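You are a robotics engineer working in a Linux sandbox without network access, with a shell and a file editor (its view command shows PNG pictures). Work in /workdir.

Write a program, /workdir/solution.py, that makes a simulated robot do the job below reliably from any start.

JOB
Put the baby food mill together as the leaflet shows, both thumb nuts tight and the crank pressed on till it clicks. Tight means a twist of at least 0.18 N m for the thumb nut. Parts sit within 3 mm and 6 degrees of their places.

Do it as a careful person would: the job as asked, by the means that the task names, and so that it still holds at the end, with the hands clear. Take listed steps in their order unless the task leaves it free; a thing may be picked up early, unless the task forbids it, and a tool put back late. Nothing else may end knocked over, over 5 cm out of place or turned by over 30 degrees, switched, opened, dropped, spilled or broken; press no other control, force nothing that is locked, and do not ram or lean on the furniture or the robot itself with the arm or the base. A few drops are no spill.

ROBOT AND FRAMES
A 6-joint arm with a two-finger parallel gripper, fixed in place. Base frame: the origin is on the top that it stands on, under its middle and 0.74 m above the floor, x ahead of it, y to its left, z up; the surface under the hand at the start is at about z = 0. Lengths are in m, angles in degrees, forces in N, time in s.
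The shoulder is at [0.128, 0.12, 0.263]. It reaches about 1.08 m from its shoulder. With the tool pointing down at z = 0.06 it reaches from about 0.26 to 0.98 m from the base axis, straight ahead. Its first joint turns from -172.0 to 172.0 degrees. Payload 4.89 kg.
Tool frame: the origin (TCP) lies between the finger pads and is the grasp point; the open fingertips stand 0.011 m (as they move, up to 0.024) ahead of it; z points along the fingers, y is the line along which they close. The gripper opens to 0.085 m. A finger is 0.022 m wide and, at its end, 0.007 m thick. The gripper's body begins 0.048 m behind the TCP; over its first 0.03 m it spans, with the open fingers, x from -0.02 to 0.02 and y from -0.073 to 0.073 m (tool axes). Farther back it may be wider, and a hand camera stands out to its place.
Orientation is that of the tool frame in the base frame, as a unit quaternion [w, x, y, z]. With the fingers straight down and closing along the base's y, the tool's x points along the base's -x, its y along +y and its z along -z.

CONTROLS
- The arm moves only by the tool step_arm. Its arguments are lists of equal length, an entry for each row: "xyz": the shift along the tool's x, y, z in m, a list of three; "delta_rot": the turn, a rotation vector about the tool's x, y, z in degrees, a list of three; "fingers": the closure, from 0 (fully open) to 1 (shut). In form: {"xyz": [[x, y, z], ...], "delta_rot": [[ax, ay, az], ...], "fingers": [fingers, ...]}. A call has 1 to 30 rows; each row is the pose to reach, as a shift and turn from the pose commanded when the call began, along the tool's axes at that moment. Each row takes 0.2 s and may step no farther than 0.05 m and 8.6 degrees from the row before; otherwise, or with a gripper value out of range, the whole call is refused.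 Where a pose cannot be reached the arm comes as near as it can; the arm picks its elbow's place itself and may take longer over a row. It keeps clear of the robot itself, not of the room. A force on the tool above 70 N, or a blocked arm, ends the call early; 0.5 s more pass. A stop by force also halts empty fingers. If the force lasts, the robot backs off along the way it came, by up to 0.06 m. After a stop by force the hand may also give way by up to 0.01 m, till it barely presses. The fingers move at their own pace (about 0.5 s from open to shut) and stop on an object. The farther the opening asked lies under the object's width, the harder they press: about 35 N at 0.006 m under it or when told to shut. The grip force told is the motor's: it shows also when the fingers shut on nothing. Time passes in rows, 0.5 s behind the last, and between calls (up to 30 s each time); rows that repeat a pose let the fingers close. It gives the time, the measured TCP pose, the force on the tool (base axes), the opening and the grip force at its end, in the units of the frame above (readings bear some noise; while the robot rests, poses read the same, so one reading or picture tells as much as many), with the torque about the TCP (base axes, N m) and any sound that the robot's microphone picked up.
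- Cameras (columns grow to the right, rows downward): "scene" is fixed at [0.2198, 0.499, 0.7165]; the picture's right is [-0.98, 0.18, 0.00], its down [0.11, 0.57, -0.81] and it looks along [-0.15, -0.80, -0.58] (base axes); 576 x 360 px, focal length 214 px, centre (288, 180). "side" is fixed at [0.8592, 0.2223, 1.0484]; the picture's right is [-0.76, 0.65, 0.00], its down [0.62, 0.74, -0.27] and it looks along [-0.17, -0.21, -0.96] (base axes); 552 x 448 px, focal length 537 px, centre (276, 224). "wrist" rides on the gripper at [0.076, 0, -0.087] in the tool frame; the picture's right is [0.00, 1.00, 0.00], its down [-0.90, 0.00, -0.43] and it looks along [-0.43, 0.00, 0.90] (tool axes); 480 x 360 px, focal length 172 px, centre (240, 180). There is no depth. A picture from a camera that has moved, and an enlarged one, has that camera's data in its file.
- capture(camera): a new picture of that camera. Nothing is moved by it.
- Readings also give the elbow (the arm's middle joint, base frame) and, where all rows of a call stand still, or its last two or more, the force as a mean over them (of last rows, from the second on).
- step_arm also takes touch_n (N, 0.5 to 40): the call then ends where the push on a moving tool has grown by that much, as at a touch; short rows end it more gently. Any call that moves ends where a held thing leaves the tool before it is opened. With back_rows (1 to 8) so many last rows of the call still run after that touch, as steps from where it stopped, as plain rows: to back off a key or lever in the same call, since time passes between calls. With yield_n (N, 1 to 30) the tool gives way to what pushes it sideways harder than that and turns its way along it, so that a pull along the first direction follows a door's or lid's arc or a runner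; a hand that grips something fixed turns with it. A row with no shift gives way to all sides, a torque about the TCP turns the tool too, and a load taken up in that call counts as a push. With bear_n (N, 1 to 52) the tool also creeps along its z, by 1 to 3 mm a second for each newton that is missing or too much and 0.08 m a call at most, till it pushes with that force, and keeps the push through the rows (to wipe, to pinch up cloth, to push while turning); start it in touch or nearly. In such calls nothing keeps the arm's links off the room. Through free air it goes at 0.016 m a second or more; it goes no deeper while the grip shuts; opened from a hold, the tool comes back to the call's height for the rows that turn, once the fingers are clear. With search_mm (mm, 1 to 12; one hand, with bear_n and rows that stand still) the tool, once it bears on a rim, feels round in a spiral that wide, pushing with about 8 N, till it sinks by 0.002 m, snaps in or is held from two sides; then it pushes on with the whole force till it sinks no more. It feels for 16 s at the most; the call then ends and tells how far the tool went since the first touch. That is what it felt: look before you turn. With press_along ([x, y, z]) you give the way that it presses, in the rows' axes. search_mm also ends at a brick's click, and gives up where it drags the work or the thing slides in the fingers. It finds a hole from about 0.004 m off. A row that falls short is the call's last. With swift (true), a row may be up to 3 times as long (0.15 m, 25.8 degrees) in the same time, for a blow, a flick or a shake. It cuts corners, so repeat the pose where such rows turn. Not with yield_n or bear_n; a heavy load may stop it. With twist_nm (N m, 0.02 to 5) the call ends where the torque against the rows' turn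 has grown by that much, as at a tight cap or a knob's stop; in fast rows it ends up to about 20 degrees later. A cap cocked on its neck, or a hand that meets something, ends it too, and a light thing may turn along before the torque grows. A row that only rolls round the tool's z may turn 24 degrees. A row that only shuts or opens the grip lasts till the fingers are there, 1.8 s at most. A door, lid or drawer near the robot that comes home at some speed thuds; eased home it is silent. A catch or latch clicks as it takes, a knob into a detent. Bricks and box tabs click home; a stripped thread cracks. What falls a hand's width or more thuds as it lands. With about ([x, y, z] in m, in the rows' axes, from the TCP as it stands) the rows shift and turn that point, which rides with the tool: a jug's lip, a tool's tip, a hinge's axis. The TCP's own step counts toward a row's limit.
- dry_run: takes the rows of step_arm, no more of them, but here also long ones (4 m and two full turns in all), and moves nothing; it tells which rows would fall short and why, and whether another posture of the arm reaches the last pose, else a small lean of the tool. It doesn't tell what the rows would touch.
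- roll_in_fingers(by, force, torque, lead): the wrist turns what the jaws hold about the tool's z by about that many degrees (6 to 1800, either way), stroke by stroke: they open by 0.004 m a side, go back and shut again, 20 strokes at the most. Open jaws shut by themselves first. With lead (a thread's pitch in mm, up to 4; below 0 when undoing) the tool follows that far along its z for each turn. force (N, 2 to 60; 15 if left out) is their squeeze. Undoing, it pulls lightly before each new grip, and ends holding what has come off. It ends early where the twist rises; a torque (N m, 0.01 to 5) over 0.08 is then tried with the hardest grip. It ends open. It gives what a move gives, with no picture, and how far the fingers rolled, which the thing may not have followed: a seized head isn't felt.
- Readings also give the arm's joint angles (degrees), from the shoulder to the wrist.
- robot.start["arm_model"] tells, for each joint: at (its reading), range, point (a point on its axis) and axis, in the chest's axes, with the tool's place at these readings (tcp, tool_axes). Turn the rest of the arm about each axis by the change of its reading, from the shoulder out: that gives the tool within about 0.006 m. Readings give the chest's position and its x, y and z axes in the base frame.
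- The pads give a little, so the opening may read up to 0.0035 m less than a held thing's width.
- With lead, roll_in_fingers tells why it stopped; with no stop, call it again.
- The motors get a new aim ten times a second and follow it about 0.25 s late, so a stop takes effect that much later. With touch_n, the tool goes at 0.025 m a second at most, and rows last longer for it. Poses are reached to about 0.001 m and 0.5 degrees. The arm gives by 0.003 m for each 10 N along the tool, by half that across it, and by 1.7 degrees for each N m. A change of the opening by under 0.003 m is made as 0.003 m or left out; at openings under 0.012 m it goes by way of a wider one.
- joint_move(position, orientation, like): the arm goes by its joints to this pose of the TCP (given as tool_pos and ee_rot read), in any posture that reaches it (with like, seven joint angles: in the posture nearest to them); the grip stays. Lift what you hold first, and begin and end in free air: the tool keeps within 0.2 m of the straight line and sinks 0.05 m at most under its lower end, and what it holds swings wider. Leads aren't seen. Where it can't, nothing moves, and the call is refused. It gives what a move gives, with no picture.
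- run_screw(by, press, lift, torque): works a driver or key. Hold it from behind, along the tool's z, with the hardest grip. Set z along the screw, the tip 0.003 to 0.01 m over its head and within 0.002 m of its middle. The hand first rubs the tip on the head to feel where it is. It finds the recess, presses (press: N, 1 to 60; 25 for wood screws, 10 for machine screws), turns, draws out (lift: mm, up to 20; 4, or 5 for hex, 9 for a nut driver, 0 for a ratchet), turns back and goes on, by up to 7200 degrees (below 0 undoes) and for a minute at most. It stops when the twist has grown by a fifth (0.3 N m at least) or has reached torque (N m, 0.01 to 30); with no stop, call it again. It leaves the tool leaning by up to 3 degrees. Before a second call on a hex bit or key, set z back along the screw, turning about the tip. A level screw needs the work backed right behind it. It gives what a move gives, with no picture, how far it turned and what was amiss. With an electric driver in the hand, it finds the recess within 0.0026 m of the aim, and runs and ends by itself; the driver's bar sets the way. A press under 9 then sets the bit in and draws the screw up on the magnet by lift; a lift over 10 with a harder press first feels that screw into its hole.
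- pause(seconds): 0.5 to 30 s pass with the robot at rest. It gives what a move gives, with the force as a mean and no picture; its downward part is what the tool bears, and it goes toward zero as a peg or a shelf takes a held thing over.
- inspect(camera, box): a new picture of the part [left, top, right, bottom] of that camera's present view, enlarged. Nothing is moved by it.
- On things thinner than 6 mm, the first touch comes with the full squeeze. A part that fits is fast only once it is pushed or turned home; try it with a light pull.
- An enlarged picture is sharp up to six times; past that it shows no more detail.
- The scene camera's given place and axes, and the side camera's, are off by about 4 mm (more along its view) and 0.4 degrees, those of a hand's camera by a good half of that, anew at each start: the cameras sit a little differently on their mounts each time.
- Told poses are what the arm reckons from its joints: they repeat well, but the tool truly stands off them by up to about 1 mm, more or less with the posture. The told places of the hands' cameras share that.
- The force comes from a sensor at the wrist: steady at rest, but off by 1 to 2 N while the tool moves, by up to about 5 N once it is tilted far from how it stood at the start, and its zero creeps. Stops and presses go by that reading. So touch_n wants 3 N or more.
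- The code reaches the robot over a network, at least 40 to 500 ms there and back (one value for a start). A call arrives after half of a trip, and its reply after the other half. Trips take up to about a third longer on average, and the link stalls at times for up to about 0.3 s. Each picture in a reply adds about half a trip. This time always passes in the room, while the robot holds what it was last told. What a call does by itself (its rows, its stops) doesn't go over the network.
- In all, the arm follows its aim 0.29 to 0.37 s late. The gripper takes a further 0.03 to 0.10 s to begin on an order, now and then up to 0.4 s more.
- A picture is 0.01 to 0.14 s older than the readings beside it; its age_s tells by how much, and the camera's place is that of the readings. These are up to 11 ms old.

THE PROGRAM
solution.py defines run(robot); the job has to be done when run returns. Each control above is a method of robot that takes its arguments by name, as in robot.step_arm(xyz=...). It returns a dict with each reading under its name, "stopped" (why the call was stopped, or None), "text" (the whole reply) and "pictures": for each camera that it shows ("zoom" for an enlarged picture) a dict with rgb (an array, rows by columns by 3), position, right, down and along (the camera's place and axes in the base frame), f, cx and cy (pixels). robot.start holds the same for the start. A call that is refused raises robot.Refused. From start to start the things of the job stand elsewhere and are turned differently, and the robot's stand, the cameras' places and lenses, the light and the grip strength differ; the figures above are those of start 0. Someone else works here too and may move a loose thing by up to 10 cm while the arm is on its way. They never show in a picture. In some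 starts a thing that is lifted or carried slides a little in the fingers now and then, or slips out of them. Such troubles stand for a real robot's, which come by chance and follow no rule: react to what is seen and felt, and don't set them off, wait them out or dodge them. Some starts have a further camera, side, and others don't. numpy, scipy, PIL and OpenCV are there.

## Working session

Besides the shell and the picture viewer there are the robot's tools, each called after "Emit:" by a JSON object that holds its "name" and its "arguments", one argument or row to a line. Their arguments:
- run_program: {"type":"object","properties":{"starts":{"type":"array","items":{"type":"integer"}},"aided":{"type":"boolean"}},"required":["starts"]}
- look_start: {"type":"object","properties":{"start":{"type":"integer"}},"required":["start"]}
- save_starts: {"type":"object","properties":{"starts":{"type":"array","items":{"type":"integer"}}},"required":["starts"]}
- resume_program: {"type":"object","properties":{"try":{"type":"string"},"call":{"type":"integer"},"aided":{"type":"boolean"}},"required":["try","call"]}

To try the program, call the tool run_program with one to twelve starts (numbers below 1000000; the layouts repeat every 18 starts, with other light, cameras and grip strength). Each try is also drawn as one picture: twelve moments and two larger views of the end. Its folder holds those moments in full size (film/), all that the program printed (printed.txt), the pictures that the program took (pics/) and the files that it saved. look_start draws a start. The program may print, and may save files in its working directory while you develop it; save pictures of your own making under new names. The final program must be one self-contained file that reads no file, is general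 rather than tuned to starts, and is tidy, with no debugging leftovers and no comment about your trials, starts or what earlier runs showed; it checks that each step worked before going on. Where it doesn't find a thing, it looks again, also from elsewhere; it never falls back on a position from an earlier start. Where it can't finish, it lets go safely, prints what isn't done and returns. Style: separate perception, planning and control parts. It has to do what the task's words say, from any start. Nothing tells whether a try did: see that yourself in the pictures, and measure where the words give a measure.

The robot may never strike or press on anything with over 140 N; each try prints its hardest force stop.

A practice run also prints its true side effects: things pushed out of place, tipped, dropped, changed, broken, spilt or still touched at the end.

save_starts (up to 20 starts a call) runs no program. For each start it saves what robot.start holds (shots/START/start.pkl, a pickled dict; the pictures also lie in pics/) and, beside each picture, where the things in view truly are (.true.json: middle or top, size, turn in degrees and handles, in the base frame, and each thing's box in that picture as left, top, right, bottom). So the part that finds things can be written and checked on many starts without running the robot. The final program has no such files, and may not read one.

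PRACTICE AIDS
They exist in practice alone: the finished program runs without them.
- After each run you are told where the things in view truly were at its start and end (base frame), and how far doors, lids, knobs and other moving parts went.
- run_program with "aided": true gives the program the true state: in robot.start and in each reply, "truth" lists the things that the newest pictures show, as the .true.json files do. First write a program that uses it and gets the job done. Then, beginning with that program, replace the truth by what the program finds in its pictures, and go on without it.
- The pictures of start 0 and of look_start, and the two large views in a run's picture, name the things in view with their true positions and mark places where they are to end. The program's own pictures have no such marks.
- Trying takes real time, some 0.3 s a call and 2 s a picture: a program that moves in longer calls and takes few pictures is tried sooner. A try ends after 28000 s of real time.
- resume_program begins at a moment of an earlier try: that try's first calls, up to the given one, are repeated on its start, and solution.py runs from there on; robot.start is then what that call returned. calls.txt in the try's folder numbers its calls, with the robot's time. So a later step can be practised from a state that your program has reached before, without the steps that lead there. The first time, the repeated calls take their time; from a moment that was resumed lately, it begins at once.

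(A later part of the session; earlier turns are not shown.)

View /workdir/dev/a.png

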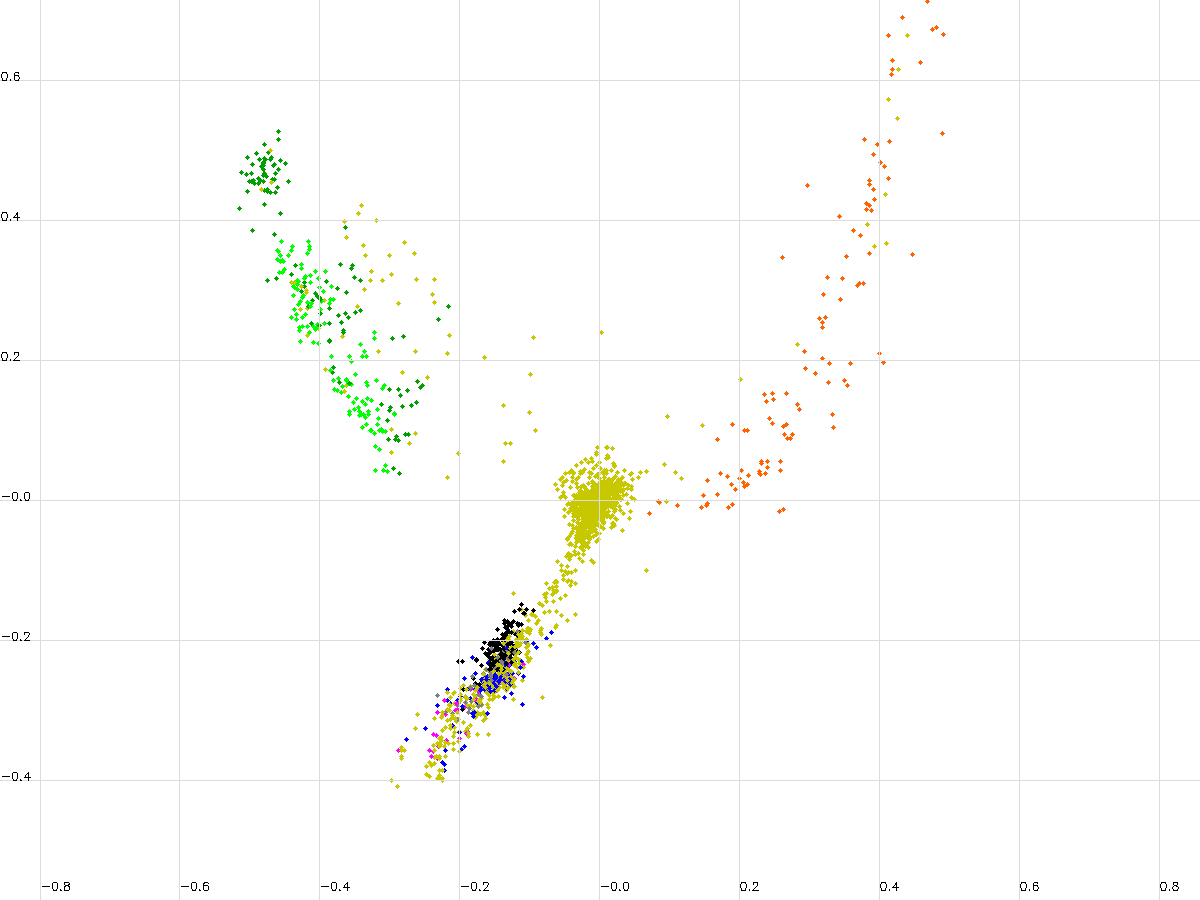

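```bash
cd /workdir; ls -la . dev dev/src runs; cat dev/src/10_geometry.py; cat dev/src/30_fit.py
```

```text
.:
total 36
drwxr-xr-x  7 agent agent 4096 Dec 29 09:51 .
drwxr-xr-x 22 root  root  4096 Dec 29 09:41 ..
drwxr-xr-x  4 agent agent 4096 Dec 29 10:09 dev
drwxr-xr-x  2 agent agent 4096 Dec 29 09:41 pics
drwxr-xr-x 18 agent agent 4096 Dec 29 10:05 runs
drwxr-xr-x 20 agent agent 4096 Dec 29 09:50 shots
-rw-r--r--  1 agent agent 5866 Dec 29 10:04 solution.py
drwxr-xr-x  3 agent agent 4096 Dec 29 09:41 start0

dev:
total 20136
drwxr-xr-x 4 agent agent    4096 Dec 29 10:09 .
drwxr-xr-x 7 agent agent    4096 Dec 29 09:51 ..
-rw-r--r-- 1 agent agent   58861 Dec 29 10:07 a.png
-rw-r--r-- 1 agent agent 2053671 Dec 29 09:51 b.png
-rw-r--r-- 1 agent agent       0 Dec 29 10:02 brief.py
-rw-r--r-- 1 agent agent    1513 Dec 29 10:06 cals.pkl
-rw-r--r-- 1 agent agent    1513 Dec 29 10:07 cals2.pkl
-rw-r--r-- 1 agent agent    2039 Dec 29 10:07 col.py
-rw-r--r-- 1 agent agent    5537 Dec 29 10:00 dims.py
-rw-r--r-- 1 agent agent     794 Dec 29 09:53 e1.py
-rw-r--r-- 1 agent agent     944 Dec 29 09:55 e2.py
-rw-r--r-- 1 agent agent     977 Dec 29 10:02 e3.py
-rw-r--r-- 1 agent agent     765 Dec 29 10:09 leaf.py
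-rw-r--r-- 1 agent agent     599 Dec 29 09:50 list.py
-rw-r--r-- 1 agent agent     484 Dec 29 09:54 m.py
-rw-r--r-- 1 agent agent 3524128 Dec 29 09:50 m_scene0.png
-rw-r--r-- 1 agent agent 3520202 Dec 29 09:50 m_scene1.png
-rw-r--r-- 1 agent agent 2850053 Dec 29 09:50 m_side0.png
-rw-r--r-- 1 agent agent 2873156 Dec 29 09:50 m_side1.png
-rw-r--r-- 1 agent agent 2894039 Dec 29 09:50 m_wrist0.png
-rw-r--r-- 1 agent agent 2737816 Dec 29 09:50 m_wrist1.png
-rw-r--r-- 1 agent agent     445 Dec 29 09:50 mont.py
drwxr-xr-x 2 agent agent    4096 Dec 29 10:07 o
-rw-r--r-- 1 agent agent    2003 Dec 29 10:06 pads.py
-rw-r--r-- 1 agent agent    1144 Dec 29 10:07 pads2.py
-rw-r--r-- 1 agent agent    3675 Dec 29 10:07 pads3.py
drwxr-xr-x 2 agent agent    4096 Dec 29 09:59 src
-rw-r--r-- 1 agent agent    4865 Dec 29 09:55 xlib.py

dev/src:
total 24
drwxr-xr-x 2 agent agent 4096 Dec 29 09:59 .
drwxr-xr-x 4 agent agent 4096 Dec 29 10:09 ..
-rw-r--r-- 1 agent agent 5781 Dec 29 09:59 10_geometry.py
-rw-r--r-- 1 agent agent 7960 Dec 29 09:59 30_fit.py

runs:
total 72
drwxr-xr-x 18 agent agent 4096 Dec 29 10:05 .
drwxr-xr-x  7 agent agent 4096 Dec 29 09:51 ..
drwxr-xr-x  4 agent agent 4096 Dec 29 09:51 002_start5
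drwxr-xr-x  4 agent agent 4096 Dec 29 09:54 003_start0
drwxr-xr-x  4 agent agent 4096 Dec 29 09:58 004_start0
drwxr-xr-x  4 agent agent 4096 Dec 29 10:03 005_start18
drwxr-xr-x  4 agent agent 4096 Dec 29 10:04 005_start19
drwxr-xr-x  4 agent agent 4096 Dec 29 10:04 005_start20
drwxr-xr-x  4 agent agent 4096 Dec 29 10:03 005_start21
drwxr-xr-x  4 agent agent 4096 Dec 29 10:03 005_start22
drwxr-xr-x  4 agent agent 4096 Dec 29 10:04 005_start23
drwxr-xr-x  4 agent agent 4096 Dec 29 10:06 006_start24
drwxr-xr-x  4 agent agent 4096 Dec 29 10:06 006_start26
drwxr-xr-x  4 agent agent 4096 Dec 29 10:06 006_start28
drwxr-xr-x  4 agent agent 4096 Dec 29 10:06 006_start29
drwxr-xr-x  4 agent agent 4096 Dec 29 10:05 006_start30
drwxr-xr-x  4 agent agent 4096 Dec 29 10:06 006_start31
drwxr-xr-x  4 agent agent 4096 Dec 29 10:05 006_start33
import itertools
from dataclasses import dataclass

import cv2
import numpy as np
from scipy.spatial.transform import Rotation

# =====================================================================================
# Geometry: a pose is a 4 x 4 matrix; lengths are in m and angles in degrees
# =====================================================================================

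X, Y, Z = np.eye(3)
MM = 0.001


def shift(x=0.0, y=0.0, z=0.0):
    pose = np.eye(4)
    pose[:3, 3] = x, y, z
    return pose


def turn(axis, degrees=1.0):
    pose = np.eye(4)
    pose[:3, :3] = Rotation.from_rotvec(np.radians(degrees) * np.asarray(axis, float)).as_matrix()
    return pose


def inverse(pose):
    result = np.eye(4)
    result[:3, :3] = pose[:3, :3].T
    result[:3, 3] = -pose[:3, :3].T @ pose[:3, 3]
    return result


def apply(pose, points):
    return np.asarray(points, float) @ pose[:3, :3].T + pose[:3, 3]


def placed(pose, position):
    """The same orientation at another position."""
    result = pose.copy()
    result[:3, 3] = position
    return result


def nudge(amounts):
    """The pose for a shift (first three amounts) and a rotation vector (last three)."""
    return placed(turn(amounts[3:6]), amounts[:3])


def nudged(pose, amounts):
    """The pose shifted, and turned about its own origin, along the axes of its parent frame."""
    return placed(turn(amounts[3:6]) @ pose, pose[:3, 3] + amounts[:3])


def rotation_vector(pose):
    return np.degrees(Rotation.from_matrix(pose[:3, :3]).as_rotvec())


def heading(vector):
    return float(np.degrees(np.arctan2(vector[1], vector[0])))


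def tilt_of(pose):
    return float(np.degrees(np.arccos(np.clip(pose[2, 2], -1, 1))))


def wrap(degrees, period=360.0):
    return (degrees + period / 2) % period - period / 2


def norm(vectors):
    return np.linalg.norm(vectors, axis=-1)


def unit(vectors):
    return vectors / np.maximum(norm(vectors), 1e-12)[..., None]


class Mesh:
    """Closed surfaces made of flat convex faces, with the edges between them."""

    CREASE = np.cos(np.radians(28))

    def __init__(self, *shells):
        vertices, faces = [], []
        for points, polygons in shells:
            faces += [[len(vertices) + i for i in polygon] for polygon in polygons]
            vertices += list(points)
        self.vertices = points = np.array(vertices, float)
        areas = np.array([np.cross(points[face], np.roll(points[face], -1, 0)).sum(0) for face in faces])
        self.normals = unit(areas)
        self.anchors = points[[face[0] for face in faces]]
        fans = [(face[0], face[k], face[k + 1], i) for i, face in enumerate(faces) for k in range(1, len(face) - 1)]
        self.triangles, self.owners = np.array(fans)[:, :3], np.array(fans)[:, 3]
        sides = {}
        for i, face in enumerate(faces):
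            for a, b in zip(face, face[1:] + face[:1]):
                sides.setdefault((min(a, b), max(a, b)), []).append(i)
        self.edges = np.array(list(sides))
        self.flanks = np.array([(pair[0], pair[-1]) for pair in sides.values()])
        bend = (self.normals[self.flanks[:, 0]] * self.normals[self.flanks[:, 1]]).sum(1)
        self.creased = (bend < self.CREASE) | (self.flanks[:, 0] == self.flanks[:, 1])

    def facing(self, to_camera):
        eye = inverse(to_camera)[:3, 3]
        return ((eye - self.anchors) * self.normals).sum(1) > 0

    def drawn_edges(self, to_camera):
        """The edges that a line drawing from this side would hold, hidden ones included."""
        front = self.facing(to_camera)[self.flanks]
        return self.edges[(front[:, 0] != front[:, 1]) | (front[:, 0] & self.creased)]

    def front_triangles(self, to_camera):
        corners = apply(to_camera, self.vertices)[self.triangles[self.facing(to_camera)[self.owners]]]
        return corners[(corners[:, :, 2] > 0.005).all(1)]


def lathe(profile, x=0.0, sides=32, closed=False):
    """A turned shell from (radius, height) pairs in mm, bottom to top along the outside; a ring if closed."""
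    angles = np.arange(sides) * 2 * np.pi / sides
    points = [(x + r * np.cos(a), r * np.sin(a), z) for r, z in profile for a in angles]
    rings = len(profile)
    polygons = [[i * sides + k, i * sides + (k + 1) % sides,
                 (i + 1) % rings * sides + (k + 1) % sides, (i + 1) % rings * sides + k]
                for i in range(rings if closed else rings - 1) for k in range(sides)]
    if not closed:
        polygons += [list(range(sides))[::-1], list(range((rings - 1) * sides, rings * sides))]
    return np.array(points) * MM, polygons


def prism(outline, low, high, pose=np.eye(4)):
    """An upright shell over a convex, counter-clockwise outline in mm."""
    n = len(outline)
    points = [(x, y, z) for z in (low, high) for x, y in outline]
    polygons = [[k, (k + 1) % n, n + (k + 1) % n, n + k] for k in range(n)]
    return apply(pose, np.array(points) * MM), polygons + [list(range(n))[::-1], list(range(n, 2 * n))]


def block(xs, ys, zs, pose=np.eye(4)):
    (x0, x1), (y0, y1) = sorted(xs), sorted(ys)
    return prism([(x0, y0), (x1, y0), (x1, y1), (x0, y1)], *zs, pose)


def mouth(radius, x, z, sides=24):
    """The mouth of an upright hole: one face that shows as a circle."""
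    angles = np.arange(sides) * 2 * np.pi / sides
    return np.array([(x + radius * np.cos(a), radius * np.sin(a), z) for a in angles]) * MM, [list(range(sides))]


def rounded(half_x, half_y, radius, steps=5):
    """The outline of a rectangle with round corners."""
    corners = [(1, 1), (-1, 1), (-1, -1), (1, -1)]
    return [(sx * (half_x - radius) + radius * np.cos(a), sy * (half_y - radius) + radius * np.sin(a))
            for i, (sx, sy) in enumerate(corners) for a in np.linspace(i, i + 1, steps + 1) * np.pi / 2]

# =====================================================================================
# Perception: pictures, and fitting a mesh's edges to them
# =====================================================================================


class View:
    """A picture with the pose of the camera that took it."""

    def __init__(self, picture):
        self.rgb = np.asarray(picture["rgb"])
        self.f = float(picture["f"])
        self.centre = np.array([picture["cx"], picture["cy"]], float) - 0.5
        self.size = np.array(self.rgb.shape[1::-1])
        axes = np.array([picture["right"], picture["down"], picture["along"]], float).T
        self.told = shift(*picture["position"])
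        self.told[:3, :3] = Rotation.from_matrix(axes).as_matrix()
        self.pose = self.told
        self.screens = []
        root = np.sqrt(self.rgb.astype(np.float32) + 4)
        red, green, blue = np.moveaxis(np.log(self.rgb.astype(np.float32) + 12), 2, 0)
        channels = np.dstack([root.mean(2) / 6, 1.6 * (red - green), 1.2 * (green - blue)])
        self.channels = cv2.GaussianBlur(channels, (0, 0), 0.8)

    def pixels(self, camera_points):
        return self.centre + self.f * camera_points[..., :2] / np.maximum(camera_points[..., 2:], 1e-3)

    def project(self, points):
        return self.pixels(apply(inverse(self.pose), points))

    def holds(self, pixels, margin=0.0):
        return ((pixels >= margin) & (pixels <= self.size - 1 - margin)).all(-1)

    def on_plane(self, pixels, height):
        """Where the rays through these pixels meet a level plane."""
        flat = (np.asarray(pixels, float) - self.centre) / self.f
        rays = np.concatenate([flat, np.ones_like(flat[..., :1])], -1) @ self.pose[:3, :3].T
        return self.pose[:3, 3] + rays * (height - self.pose[2, 3]) / np.minimum(rays[..., 2:], -1e-6)

    def sample(self, image, pixels):
        flat = pixels.reshape(-1, pixels.shape[-2], 2).astype(np.float32)
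        values = cv2.remap(image, flat, None, cv2.INTER_LINEAR, borderMode=cv2.BORDER_REPLICATE)
        return values.reshape(pixels.shape[:-1] + image.shape[2:])


def hidden(points, triangles, slack=0.0006):
    """Which camera-frame points lie behind any of the camera-frame triangles."""
    result = np.zeros(len(points), bool)
    if not len(points):
        return result
    flat, spots = triangles[:, :, :2] / triangles[:, :, 2:], points[:, :2] / points[:, 2:]
    near = (flat.max(1) > spots.min(0)).all(1) & (flat.min(1) < spots.max(0)).all(1)
    a, b, c = np.moveaxis(triangles[near], 1, 0)
    volume = (a * np.cross(b, c)).sum(1)
    solid = np.abs(volume) > 1e-15
    shares = [(points @ (np.cross(p, q)[solid] / volume[solid, None]).T) for p, q in ((b, c), (c, a), (a, b))]
    total = sum(shares)
    inside = np.minimum(np.minimum(shares[0], shares[1]), shares[2]) > 1e-4
    return (inside & (total > 1 + slack / points[:, 2:])).any(1)


class Outline:
    """Points along the edges of a mesh that show in a view, with the edges' directions in the picture."""

    def __init__(self, mesh, to_camera, view, count=400, spacing=4.0):
        edges = mesh.drawn_edges(to_camera)
        ends = apply(to_camera, mesh.vertices)[edges]
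        ahead = (ends[:, :, 2] > 0.02).all(1)
        edges, pixels = edges[ahead], view.pixels(ends[ahead])
        near = (pixels.max(1) > 0).all(1) & (pixels.min(1) < view.size).all(1)
        edges, pixels = edges[near], pixels[near]
        spans = pixels[:, 1] - pixels[:, 0]
        lengths = np.minimum(norm(spans), view.size[0])
        marks = np.arange(spacing / 2, lengths.sum(), max(spacing, lengths.sum() / count))
        which = np.searchsorted(np.cumsum(lengths), marks)
        share = (np.cumsum(lengths)[which] - marks) / lengths[which]
        points = mesh.vertices[edges[which, 0]] * (1 - share[:, None]) + mesh.vertices[edges[which, 1]] * share[:, None]
        seen = apply(to_camera, points)
        keep = view.holds(view.pixels(seen), 3)
        blockers = [mesh.front_triangles(to_camera)]
        blockers += [other.front_triangles(inverse(view.pose) @ pose) for other, pose in view.screens if other is not mesh]
        keep[keep] = ~hidden(seen[keep], np.concatenate(blockers))
        self.points, self.edges, self.share = points[keep], edges[which][keep], share[keep]
        self.pixels = view.pixels(seen[keep])
        self.along = unit(spans[which][keep])
        self.across = self.along[:, ::-1] * [-1, 1]

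    def steps(self, view, reach, most=5):
        """For each point, the offsets across its edge and the strengths of the clearest steps in the picture."""
        offsets = np.arange(-np.ceil(reach) - 2, np.ceil(reach) + 3)
        line = self.pixels[:, None] + offsets[:, None] * self.across[:, None]
        rows = np.array([view.sample(view.channels, line + k * self.along[:, None]) for k in (-2, -1, 0, 1, 2)])
        profile = rows.mean(0)
        slope = norm(profile[:, 2:] - profile[:, :-2]) / 2
        sideways = norm(rows[3] + rows[4] - rows[0] - rows[1])[:, 1:-1] / 6
        left, middle, right = slope[:, :-2], slope[:, 1:-1], slope[:, 2:]
        peak = (middle > left) & (middle >= right) & view.holds(line[:, 2:-2], 1)
        strength = np.where(peak, np.maximum(middle - sideways[:, 1:-1] - 0.003, 0), 0)
        place = offsets[2:-2] + 0.5 * (right - left) / np.maximum(2 * middle - left - right, 1e-9) * peak
        best = np.argsort(-strength, 1)[:, :most]
        strength = np.take_along_axis(strength, best, 1)
        return np.take_along_axis(place, best, 1), strength / (strength + 0.03)


@dataclass
class Fit:
    values: np.ndarray
    spread: np.ndarray
    support: float
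    points: int


def align(tracks, priors, reaches):
    """Find the values that lay meshes' edges on the steps in their pictures.

    A track is (mesh, view, function from the values to the mesh's pose in the camera's frame). The values start
    at zero and may stray by about their priors. Each round looks across the edges as far as one of the reaches (m).
    """
    priors = np.asarray(priors, float)
    state, spread, support, count = np.zeros(len(priors)), np.ones(len(priors)), 0.0, 0
    for reach in reaches:
        rows, places, strengths, widths = [], [], [], []
        for mesh, view, to_camera in tracks:
            pose = to_camera(state * priors)
            outline = Outline(mesh, pose, view)
            if len(outline.points) < 4:
                continue
            width = float(np.clip(reach * view.f / np.median(apply(pose, outline.points)[:, 2]), 3, 60))
            moved = [view.pixels(apply(to_camera((state + 1e-3 * e) * priors), outline.points)) for e in np.eye(len(priors))]
            rows.append(((np.array(moved) - outline.pixels) * outline.across).sum(2).T / 1e-3)
            place, strength = outline.steps(view, width)
            places.append(place)
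            strengths.append(strength)
            widths.append(np.full(len(place), width))
        if not rows:
            return Fit(state * priors, priors, 0.0, 0)
        rows, places, strengths, widths = map(np.concatenate, (rows, places, strengths, widths))
        change = np.zeros(len(priors))
        for share in np.geomspace(0.6, 0.12, 14):
            blur = np.maximum(share * widths, 0.7)[:, None]
            pull = strengths * np.exp(-0.5 * ((places - (rows @ change)[:, None]) / blur) ** 2)
            total = pull.sum(1) + 1e-9
            weight = total / (total + 0.15) / (2 + blur[:, 0]) ** 2
            normal = rows.T @ (rows * weight[:, None]) + np.eye(len(priors))
            change = np.linalg.solve(normal, rows.T @ (weight * (pull * places).sum(1) / total) - state)
        state += change
        close = np.abs(places - (rows @ change)[:, None]) < 1.5
        support, count = float(((strengths * close).max(1) > 0.15).mean()), len(rows)
        spread = np.sqrt(np.diag(np.linalg.inv(normal)))
    return Fit(state * priors, spread * priors, support, count)
```

```bash
cd /workdir; cat dev/xlib.py; cat dev/dims.py
```

```text
import numpy as np, cv2, pickle, time
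from scipy.spatial.transform import Rotation as Rot, Slerp
def quatR(q): return Rot.from_quat([q[1],q[2],q[3],q[0]]).as_matrix()
def rotv(v): return Rot.from_rotvec(v).as_matrix()
DOWN=np.diag([-1.,1,-1])
def Rz(d): return rotv([0,0,np.radians(d)])
def Ry(d): return rotv([0,np.radians(d),0])
def Rx(d): return rotv([np.radians(d),0,0])
CAM=np.array([0.076,0,-0.087])
class X:
    def __init__(s,robot):
        s.r=robot; s.last=robot.start; s.g=0.; s.n=0; s.shots=[]
    @property
    def p(s): return np.array(s.last['tool_pos'])
    @property
    def R(s): return quatR(s.last['ee_rot'])
    def rows(s,poses,g=None,**kw):
        if g is not None: s.g=g
        p,R=s.p,s.R
        xyz=[(R.T@(a-p)).tolist() for a,b in poses]
        rot=[np.degrees(Rot.from_matrix(R.T@b).as_rotvec()).tolist() for a,b in poses]
        s.last=s.r.step_arm(xyz=xyz,delta_rot=rot,fingers=[s.g]*len(xyz),**kw)
        return s.last
    def go(s,p,R=None,step=0.04,g=None,**kw):
        p=np.array(p,float); R=s.R if R is None else R
        while True:
            p0,R0=s.p,s.R; v=Rot.from_matrix(R0.T@R).as_rotvec()
            n=int(max(np.linalg.norm(p-p0)/step,np.degrees(np.linalg.norm(v))/7.5))+1
            r=s.rows([(p0+(p-p0)*k/n,R0@rotv(v*k/n)) for k in range(1,min(n,30)+1)],g=g,**kw)
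            if r['stopped']: print('stopped',r['stopped'])
            if n<=30 or r['stopped']: break
        e=s.p-p; ea=np.degrees(Rot.from_matrix(s.R@R.T).as_rotvec())
        print('go',np.round(p,4),'err mm',np.round(e*1e3,1),np.round(ea,2),'F',r['contact_force'],'q',r['joint angles'])
        return r
    def grip(s,g,n=1):
        r=s.rows([(s.p,s.R)]*n,g=g); print('grip',g,r['finger_gap'],r['grip_force'],r['contact_force'],r['tool_pos']); return r
    def cam(s):
        R=s.R; c,sn=np.cos(np.radians(25.5)),np.sin(np.radians(25.5))
        return s.p+R@CAM,R@np.array([[0,1,0],[-c,0,-sn],[-sn,0,c]]).T
    def shot(s,name,target=None,half=None,box=None):
        if target is not None:
            c,M=s.cam(); q=M.T@(np.array(target)-c); u=240+172*q[0]/q[2]; v=180+172*q[1]/q[2]
            h=max(30,172*half/q[2]); w=h*4/3
            u=np.clip(u,w,480-w); v=np.clip(v,h,360-h); box=[int(u-w),int(v-h),int(u+w),int(v+h)]
        if box is None: r=s.r.capture(camera='wrist'); pic=r['pictures']['wrist']
        else: r=s.r.inspect(camera='wrist',box=box); pic=r['pictures']['zoom']
        s.keep(name,pic,r.get('truth'))
        return pic
    def keep(s,name,pic,truth=None):
        d=dict(pic); d.update(name=name,p=s.p,R=s.R,gap=s.last['finger_gap'],truth=truth)
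        pickle.dump(d,open(name+'.pkl','wb')); cv2.imwrite(name+'.png',pic['rgb'][:,:,::-1])
    def other(s,name,cam,target,half):
        P=s.r.start['pictures'][cam]; q=np.array([P['right'],P['down'],P['along']])@(np.array(target)-P['position'])
        H,W=P['rgb'].shape[:2]
        u=P['cx']+P['f']*q[0]/q[2]; v=P['cy']+P['f']*q[1]/q[2]; h=max(H/12,P['f']*half/q[2]); w=h*W/H
        u=np.clip(u,w,W-w); v=np.clip(v,h,H-h)
        r=s.r.inspect(camera=cam,box=[int(u-w),int(v-h),int(u+w),int(v+h)]); s.keep(name,r['pictures']['zoom'],r.get('truth'))
    def view(s,target,dist,az,el_tilt,roll=0):
        """camera at dist from target; tool yaw az, tool pitched by el_tilt so that target is on the axis"""
        R=Rz(az)@Ry(el_tilt)@DOWN
        al=R@np.array([-0.43,0,0.903]); return np.array(target)-dist*al-R@CAM,R
def ik(p,R):
    z=R[:,2]; W=p-0.242*z; d=W[:2]-[0.06,0]; r=np.hypot(*d)
    q1=np.arctan2(d[1],d[0])-np.arcsin(0.134/r); er=np.array([np.cos(q1),np.sin(q1),0]); el=np.array([-er[1],er[0],0])
    u=np.cross(z,el); u/=np.linalg.norm(u); w=W-0.1*u-[0.06,0,0.263]
    L=np.hypot(w@er,w[2]); q6=np.degrees(np.arctan2(np.cross(u,-R[:,0])@z,u@-R[:,0]))
    return L,q6
def swing(x,p,R,zs=0.3):
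    """go up, turn by q6, come down"""
    q0=ik(x.p,x.R)[1]; q1=ik(p,R)[1]
    def up(p,R):
        for z in np.arange(max(zs,p[2]),p[2]-1e-9,-0.01):
            if ik(np.array([p[0],p[1],z]),R)[0]<0.80: return np.array([p[0],p[1],z])
        return p
    a=up(x.p,x.R); b=up(p,R)
    R0=x.R@Rz(-q0); R1=R@Rz(-q1); v=Rot.from_matrix(R0.T@R1).as_rotvec()
    P=[]; p0=x.p
    n=int(np.linalg.norm(a-p0)/0.04)+1; P+=[(p0+(a-p0)*k/n,x.R) for k in range(1,n+1)]
    n=int(max(np.linalg.norm(b-a)/0.04,(abs(q1-q0)+np.degrees(np.linalg.norm(v)))/8))+1
    P+=[(a+(b-a)*k/n,R0@rotv(v*k/n)@Rz(q0+(q1-q0)*k/n)) for k in range(1,n+1)]
    n=int(np.linalg.norm(p-b)/0.03)+1; P+=[(b+(p-b)*k/n,R) for k in range(1,n+1)]
    for i in range(0,len(P),30):
        r=x.rows(P[i:i+30])
        if r['stopped']: print('STOP',r['stopped'])
    print('swing',np.round(p,3),'err',np.round((x.p-p)*1e3,1),'q',r['joint angles'],round(q1,1))
def truths(robot):
    T={}
    for t in robot.start['truth']: T.setdefault(t['name'].split()[-1],[]).append(t)
    return T
import pickle,glob,sys
exec(open('/workdir/dev/src/10_geometry.py').read()); exec(open('/workdir/dev/src/30_fit.py').read())
def pot(d):
    s=[prism(rounded(d['hx'],d['hy'],d['cr']),0,d['t']),lathe([(d['ro'],d['t']),(d['ro'],d['h']),(d['ri'],d['h']),(d['ri'],d['t'])],sides=48,closed=True)]
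    for x in (-d['sx'],d['sx']):
        s+=[lathe([(d['pr'],d['t']),(d['pr'],d['ph'])],x,24),lathe([(d['sr'],d['ph']),(d['sr'],d['sh']-d['sc']),(d['st'],d['sh'])],x,16)]
    return Mesh(*s)
def hopper(d):
    s=[lathe([(d['li'],0),(d['bo'],0),(d['bo'],d['k']),(d['ro'],d['h']),(d['ri'],d['h']),(d['bi'],d['k']),(d['bi'],d['lh']),(d['li'],d['lh'])],sides=48,closed=True)]
    for k in (-1,1): s+=[block((k*65,k*d['ex']),(-d['ey'],d['ey']),(d['ez'],d['eh'])),mouth(d['hr'],k*d['hx'],d['eh'])]
    return Mesh(*s)
def disc(d): return Mesh(lathe([(d['r'],0),(d['r'],d['t'])],sides=48),lathe([(d['pr'],d['t']),(d['pr'],d['h']-d['c']),(d['pt'],d['h'])],sides=24))
def paddle(d):
    s=[lathe([(d['hr'],0),(d['hr'],d['hh'])],sides=24),lathe([(d['sr'],d['hh']),(d['sr'],d['h']-d['c']),(d['st'],d['h'])],sides=16)]
    for a in (0,180): s.append(block((d['b0'],d['b1']),(-d['bw'],d['bw']),(-d['bt'],d['bt']),turn(Z,a)@shift(0,d['by']*MM,d['bz']*MM)@turn(X,d['ba'])))
    return Mesh(*s)
def sleeve(d): return Mesh(lathe([(d['r'],0),(d['r'],d['h'])]),mouth(d['hr'],0,d['h']))
def nut(d): return Mesh(lathe([(d['r'],d['z0']),(d['r'],d['h']-d['c']),(d['rt'],d['h'])]),mouth(d['hr'],0,d['h']))
def bar(d): return Mesh(block((-d['x'],d['x']),(-d['y'],d['y']),(0,d['h'])),mouth(d['cr'],0,d['h']),mouth(d['hr'],d['hx'],d['h']),mouth(d['hr'],-d['hx'],d['h']))
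def crank(d):
    return Mesh(lathe([(d['r'],0),(d['r'],d['h']-d['c']),(d['rt'],d['h'])]),block((8,d['kx']),(-d['w'],d['w']),(d['a0'],d['a1'])),lathe([(d['w'],d['a0']),(d['w'],d['a1'])],d['kx']),
      lathe([(d['k0'],d['a1']),(d['kr'],d['k1']),(d['kr'],d['kh']-d['kc']),(d['kt'],d['kh'])],d['kx']))
D=dict(pot=(pot,dict(hx=100,hy=75,cr=37,t=11,ro=59,ri=55,h=65,sx=82.2,pr=9.2,ph=112,sr=3,sh=142,sc=1.5,st=2)),
 hopper=(hopper,dict(li=38,bo=48,bi=45,k=14,ro=66.6,ri=63.6,h=65,lh=3,ex=102.2,ey=13,ez=53,eh=65,hr=3.5,hx=82.2)),
 disc=(disc,dict(r=44,t=2,pr=6,h=18,c=2,pt=4.5)),
 paddle=(paddle,dict(hr=11,hh=30,sr=4,h=88,c=3.5,st=2.2,b0=9,b1=37,bw=18,bt=2,by=0,bz=13,ba=-35)),
 sleeve=(sleeve,dict(r=9.5,h=29,hr=4.5)),nut=(nut,dict(r=14.3,h=16,c=1.2,rt=13,hr=3.2,z0=4)),
 bar=(bar,dict(x=100,y=12,h=8,cr=4.7,hr=3.5,hx=82.2)),
 crank=(crank,dict(r=11,h=20,c=2,rt=9,w=8,kx=49,a0=0,a1=8,k0=6,kr=10.5,k1=16,kh=40,kc=2.5,kt=8.5)))
def draw(view,mesh,pose,sc=2):
    im=cv2.resize(view.rgb[:,:,::-1],None,fx=sc,fy=sc,interpolation=cv2.INTER_CUBIC)
    o=Outline(mesh,pose,view,1500,3)
    for p in o.pixels: cv2.circle(im,tuple(np.round((p+.5)*sc-.5).astype(int)),1 if sc>1 else 0,(255,0,0),-1)
    return im
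def fitdims(name,views,P0,cal,free,reaches,prior=1.5,fitcal=False,perview=0.0003):
    fn,d0=D[name]; keys=[k for k in d0 if k in free]; nv=len(views)
    pri=np.array([.003,.003,.00005,2]+[prior]*len(keys)+([.003]*3+[.3]*3 if fitcal else [1e-7]*6)+[perview]*(3*nv)); x=np.zeros(len(pri)); nk=len(keys)
    def mesh(x): d=dict(d0); d.update({k:d0[k]+v for k,v in zip(keys,x[4:])}); return fn(d),d
    def T(x,i): return inverse(shift(*x[10+nk+3*i:13+nk+3*i])@views[i].told@nudge(cal+x[4+nk:10+nk]))@nudged(P0,[*x[:3],0,0,x[3]])
    for reach in reaches:
        m,_=mesh(x); alt=[mesh(x+1e-3*pri*e)[0].vertices if 4<=j<4+nk else m.vertices for j,e in enumerate(np.eye(len(x)))]
        R=[];PL=[];S=[];W=[]
        for i,v in enumerate(views):
            o=Outline(m,T(x,i),v,900,3)
            pts=lambda V:V[o.edges[:,0]]*(1-o.share[:,None])+V[o.edges[:,1]]*o.share[:,None]
            mv=np.array([v.pixels(apply(T(x+1e-3*pri*e,i),pts(alt[j]))) for j,e in enumerate(np.eye(len(x)))])
            R.append(((mv-o.pixels)*o.across).sum(2).T/1e-3); w=max(3,reach*v.f/T(x,i)[2,3]); a,b=o.steps(v,w); PL.append(a);S.append(b);W.append(np.full(len(a),w))
        R,PL,S,W=map(np.concatenate,(R,PL,S,W)); ch=np.zeros(len(x))
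        for sh in np.geomspace(.6,.12,14):
            bl=np.maximum(sh*W,.7)[:,None]; pull=S*np.exp(-.5*((PL-(R@ch)[:,None])/bl)**2); tot=pull.sum(1)+1e-9; w=tot/(tot+.15)/(2+bl[:,0])**2
            N=R.T@(R*w[:,None])+np.eye(len(x)); ch=np.linalg.solve(N,R.T@(w*(pull*PL).sum(1)/tot)-x/pri)
        x+=ch*pri
    m,d=mesh(x); sd=np.sqrt(np.diag(np.linalg.inv(N)))*pri
    print(name,'pose',np.round(x[:3]*1e3,2),round(x[3],2),'support',((S*(np.abs(PL-(R@ch)[:,None])<1.5)).max(1)>.15).mean().round(2))
    print('  ',', '.join(f'{k}={d[k]:.2f}({s:.2f})' for k,s in zip(keys,sd[4:])))
    print('   cal',np.round((cal+x[4+nk:10+nk])*[1e3,1e3,1e3,1,1,1],2))
    for i,v in enumerate(views): cv2.imwrite(f'/workdir/dev/o/{name}{i}.png',draw(v,m,T(x,i)))
    return cal+x[4+nk:10+nk]
if __name__=='__main__':
    run='/workdir/runs/004_start0/'; TR=pickle.load(open(run+'truth.pkl','rb'))
    def load(pat): return [View(pickle.load(open(f,'rb'))) for f in sorted(glob.glob(run+pat))]
    def P(n):
        t=TR[n][0]; return shift(*t['centre'][:2])@turn(Z,t['yaw'])@shift(-.024 if n=='crank' else 0)
    cal=np.zeros(6)
    cal=fitdims('bar',load('bar_*.pkl'),P('bar'),cal,['cr','hr','hx'],[.006,.004,.002,.001,.001],fitcal=True,perview=1e-5)
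    for n in sys.argv[1:]:
        fitdims(n,load(n+'_*.pkl')+(load('stud*.pkl') if n=='pot' else []),P(n),cal,list(D[n][1]),[.002,.0015,.001,.001,.0007,.0005] if n!='paddle' else [.005,.003,.002,.001,.001,.0007],prior=1,perview=.0002)
```

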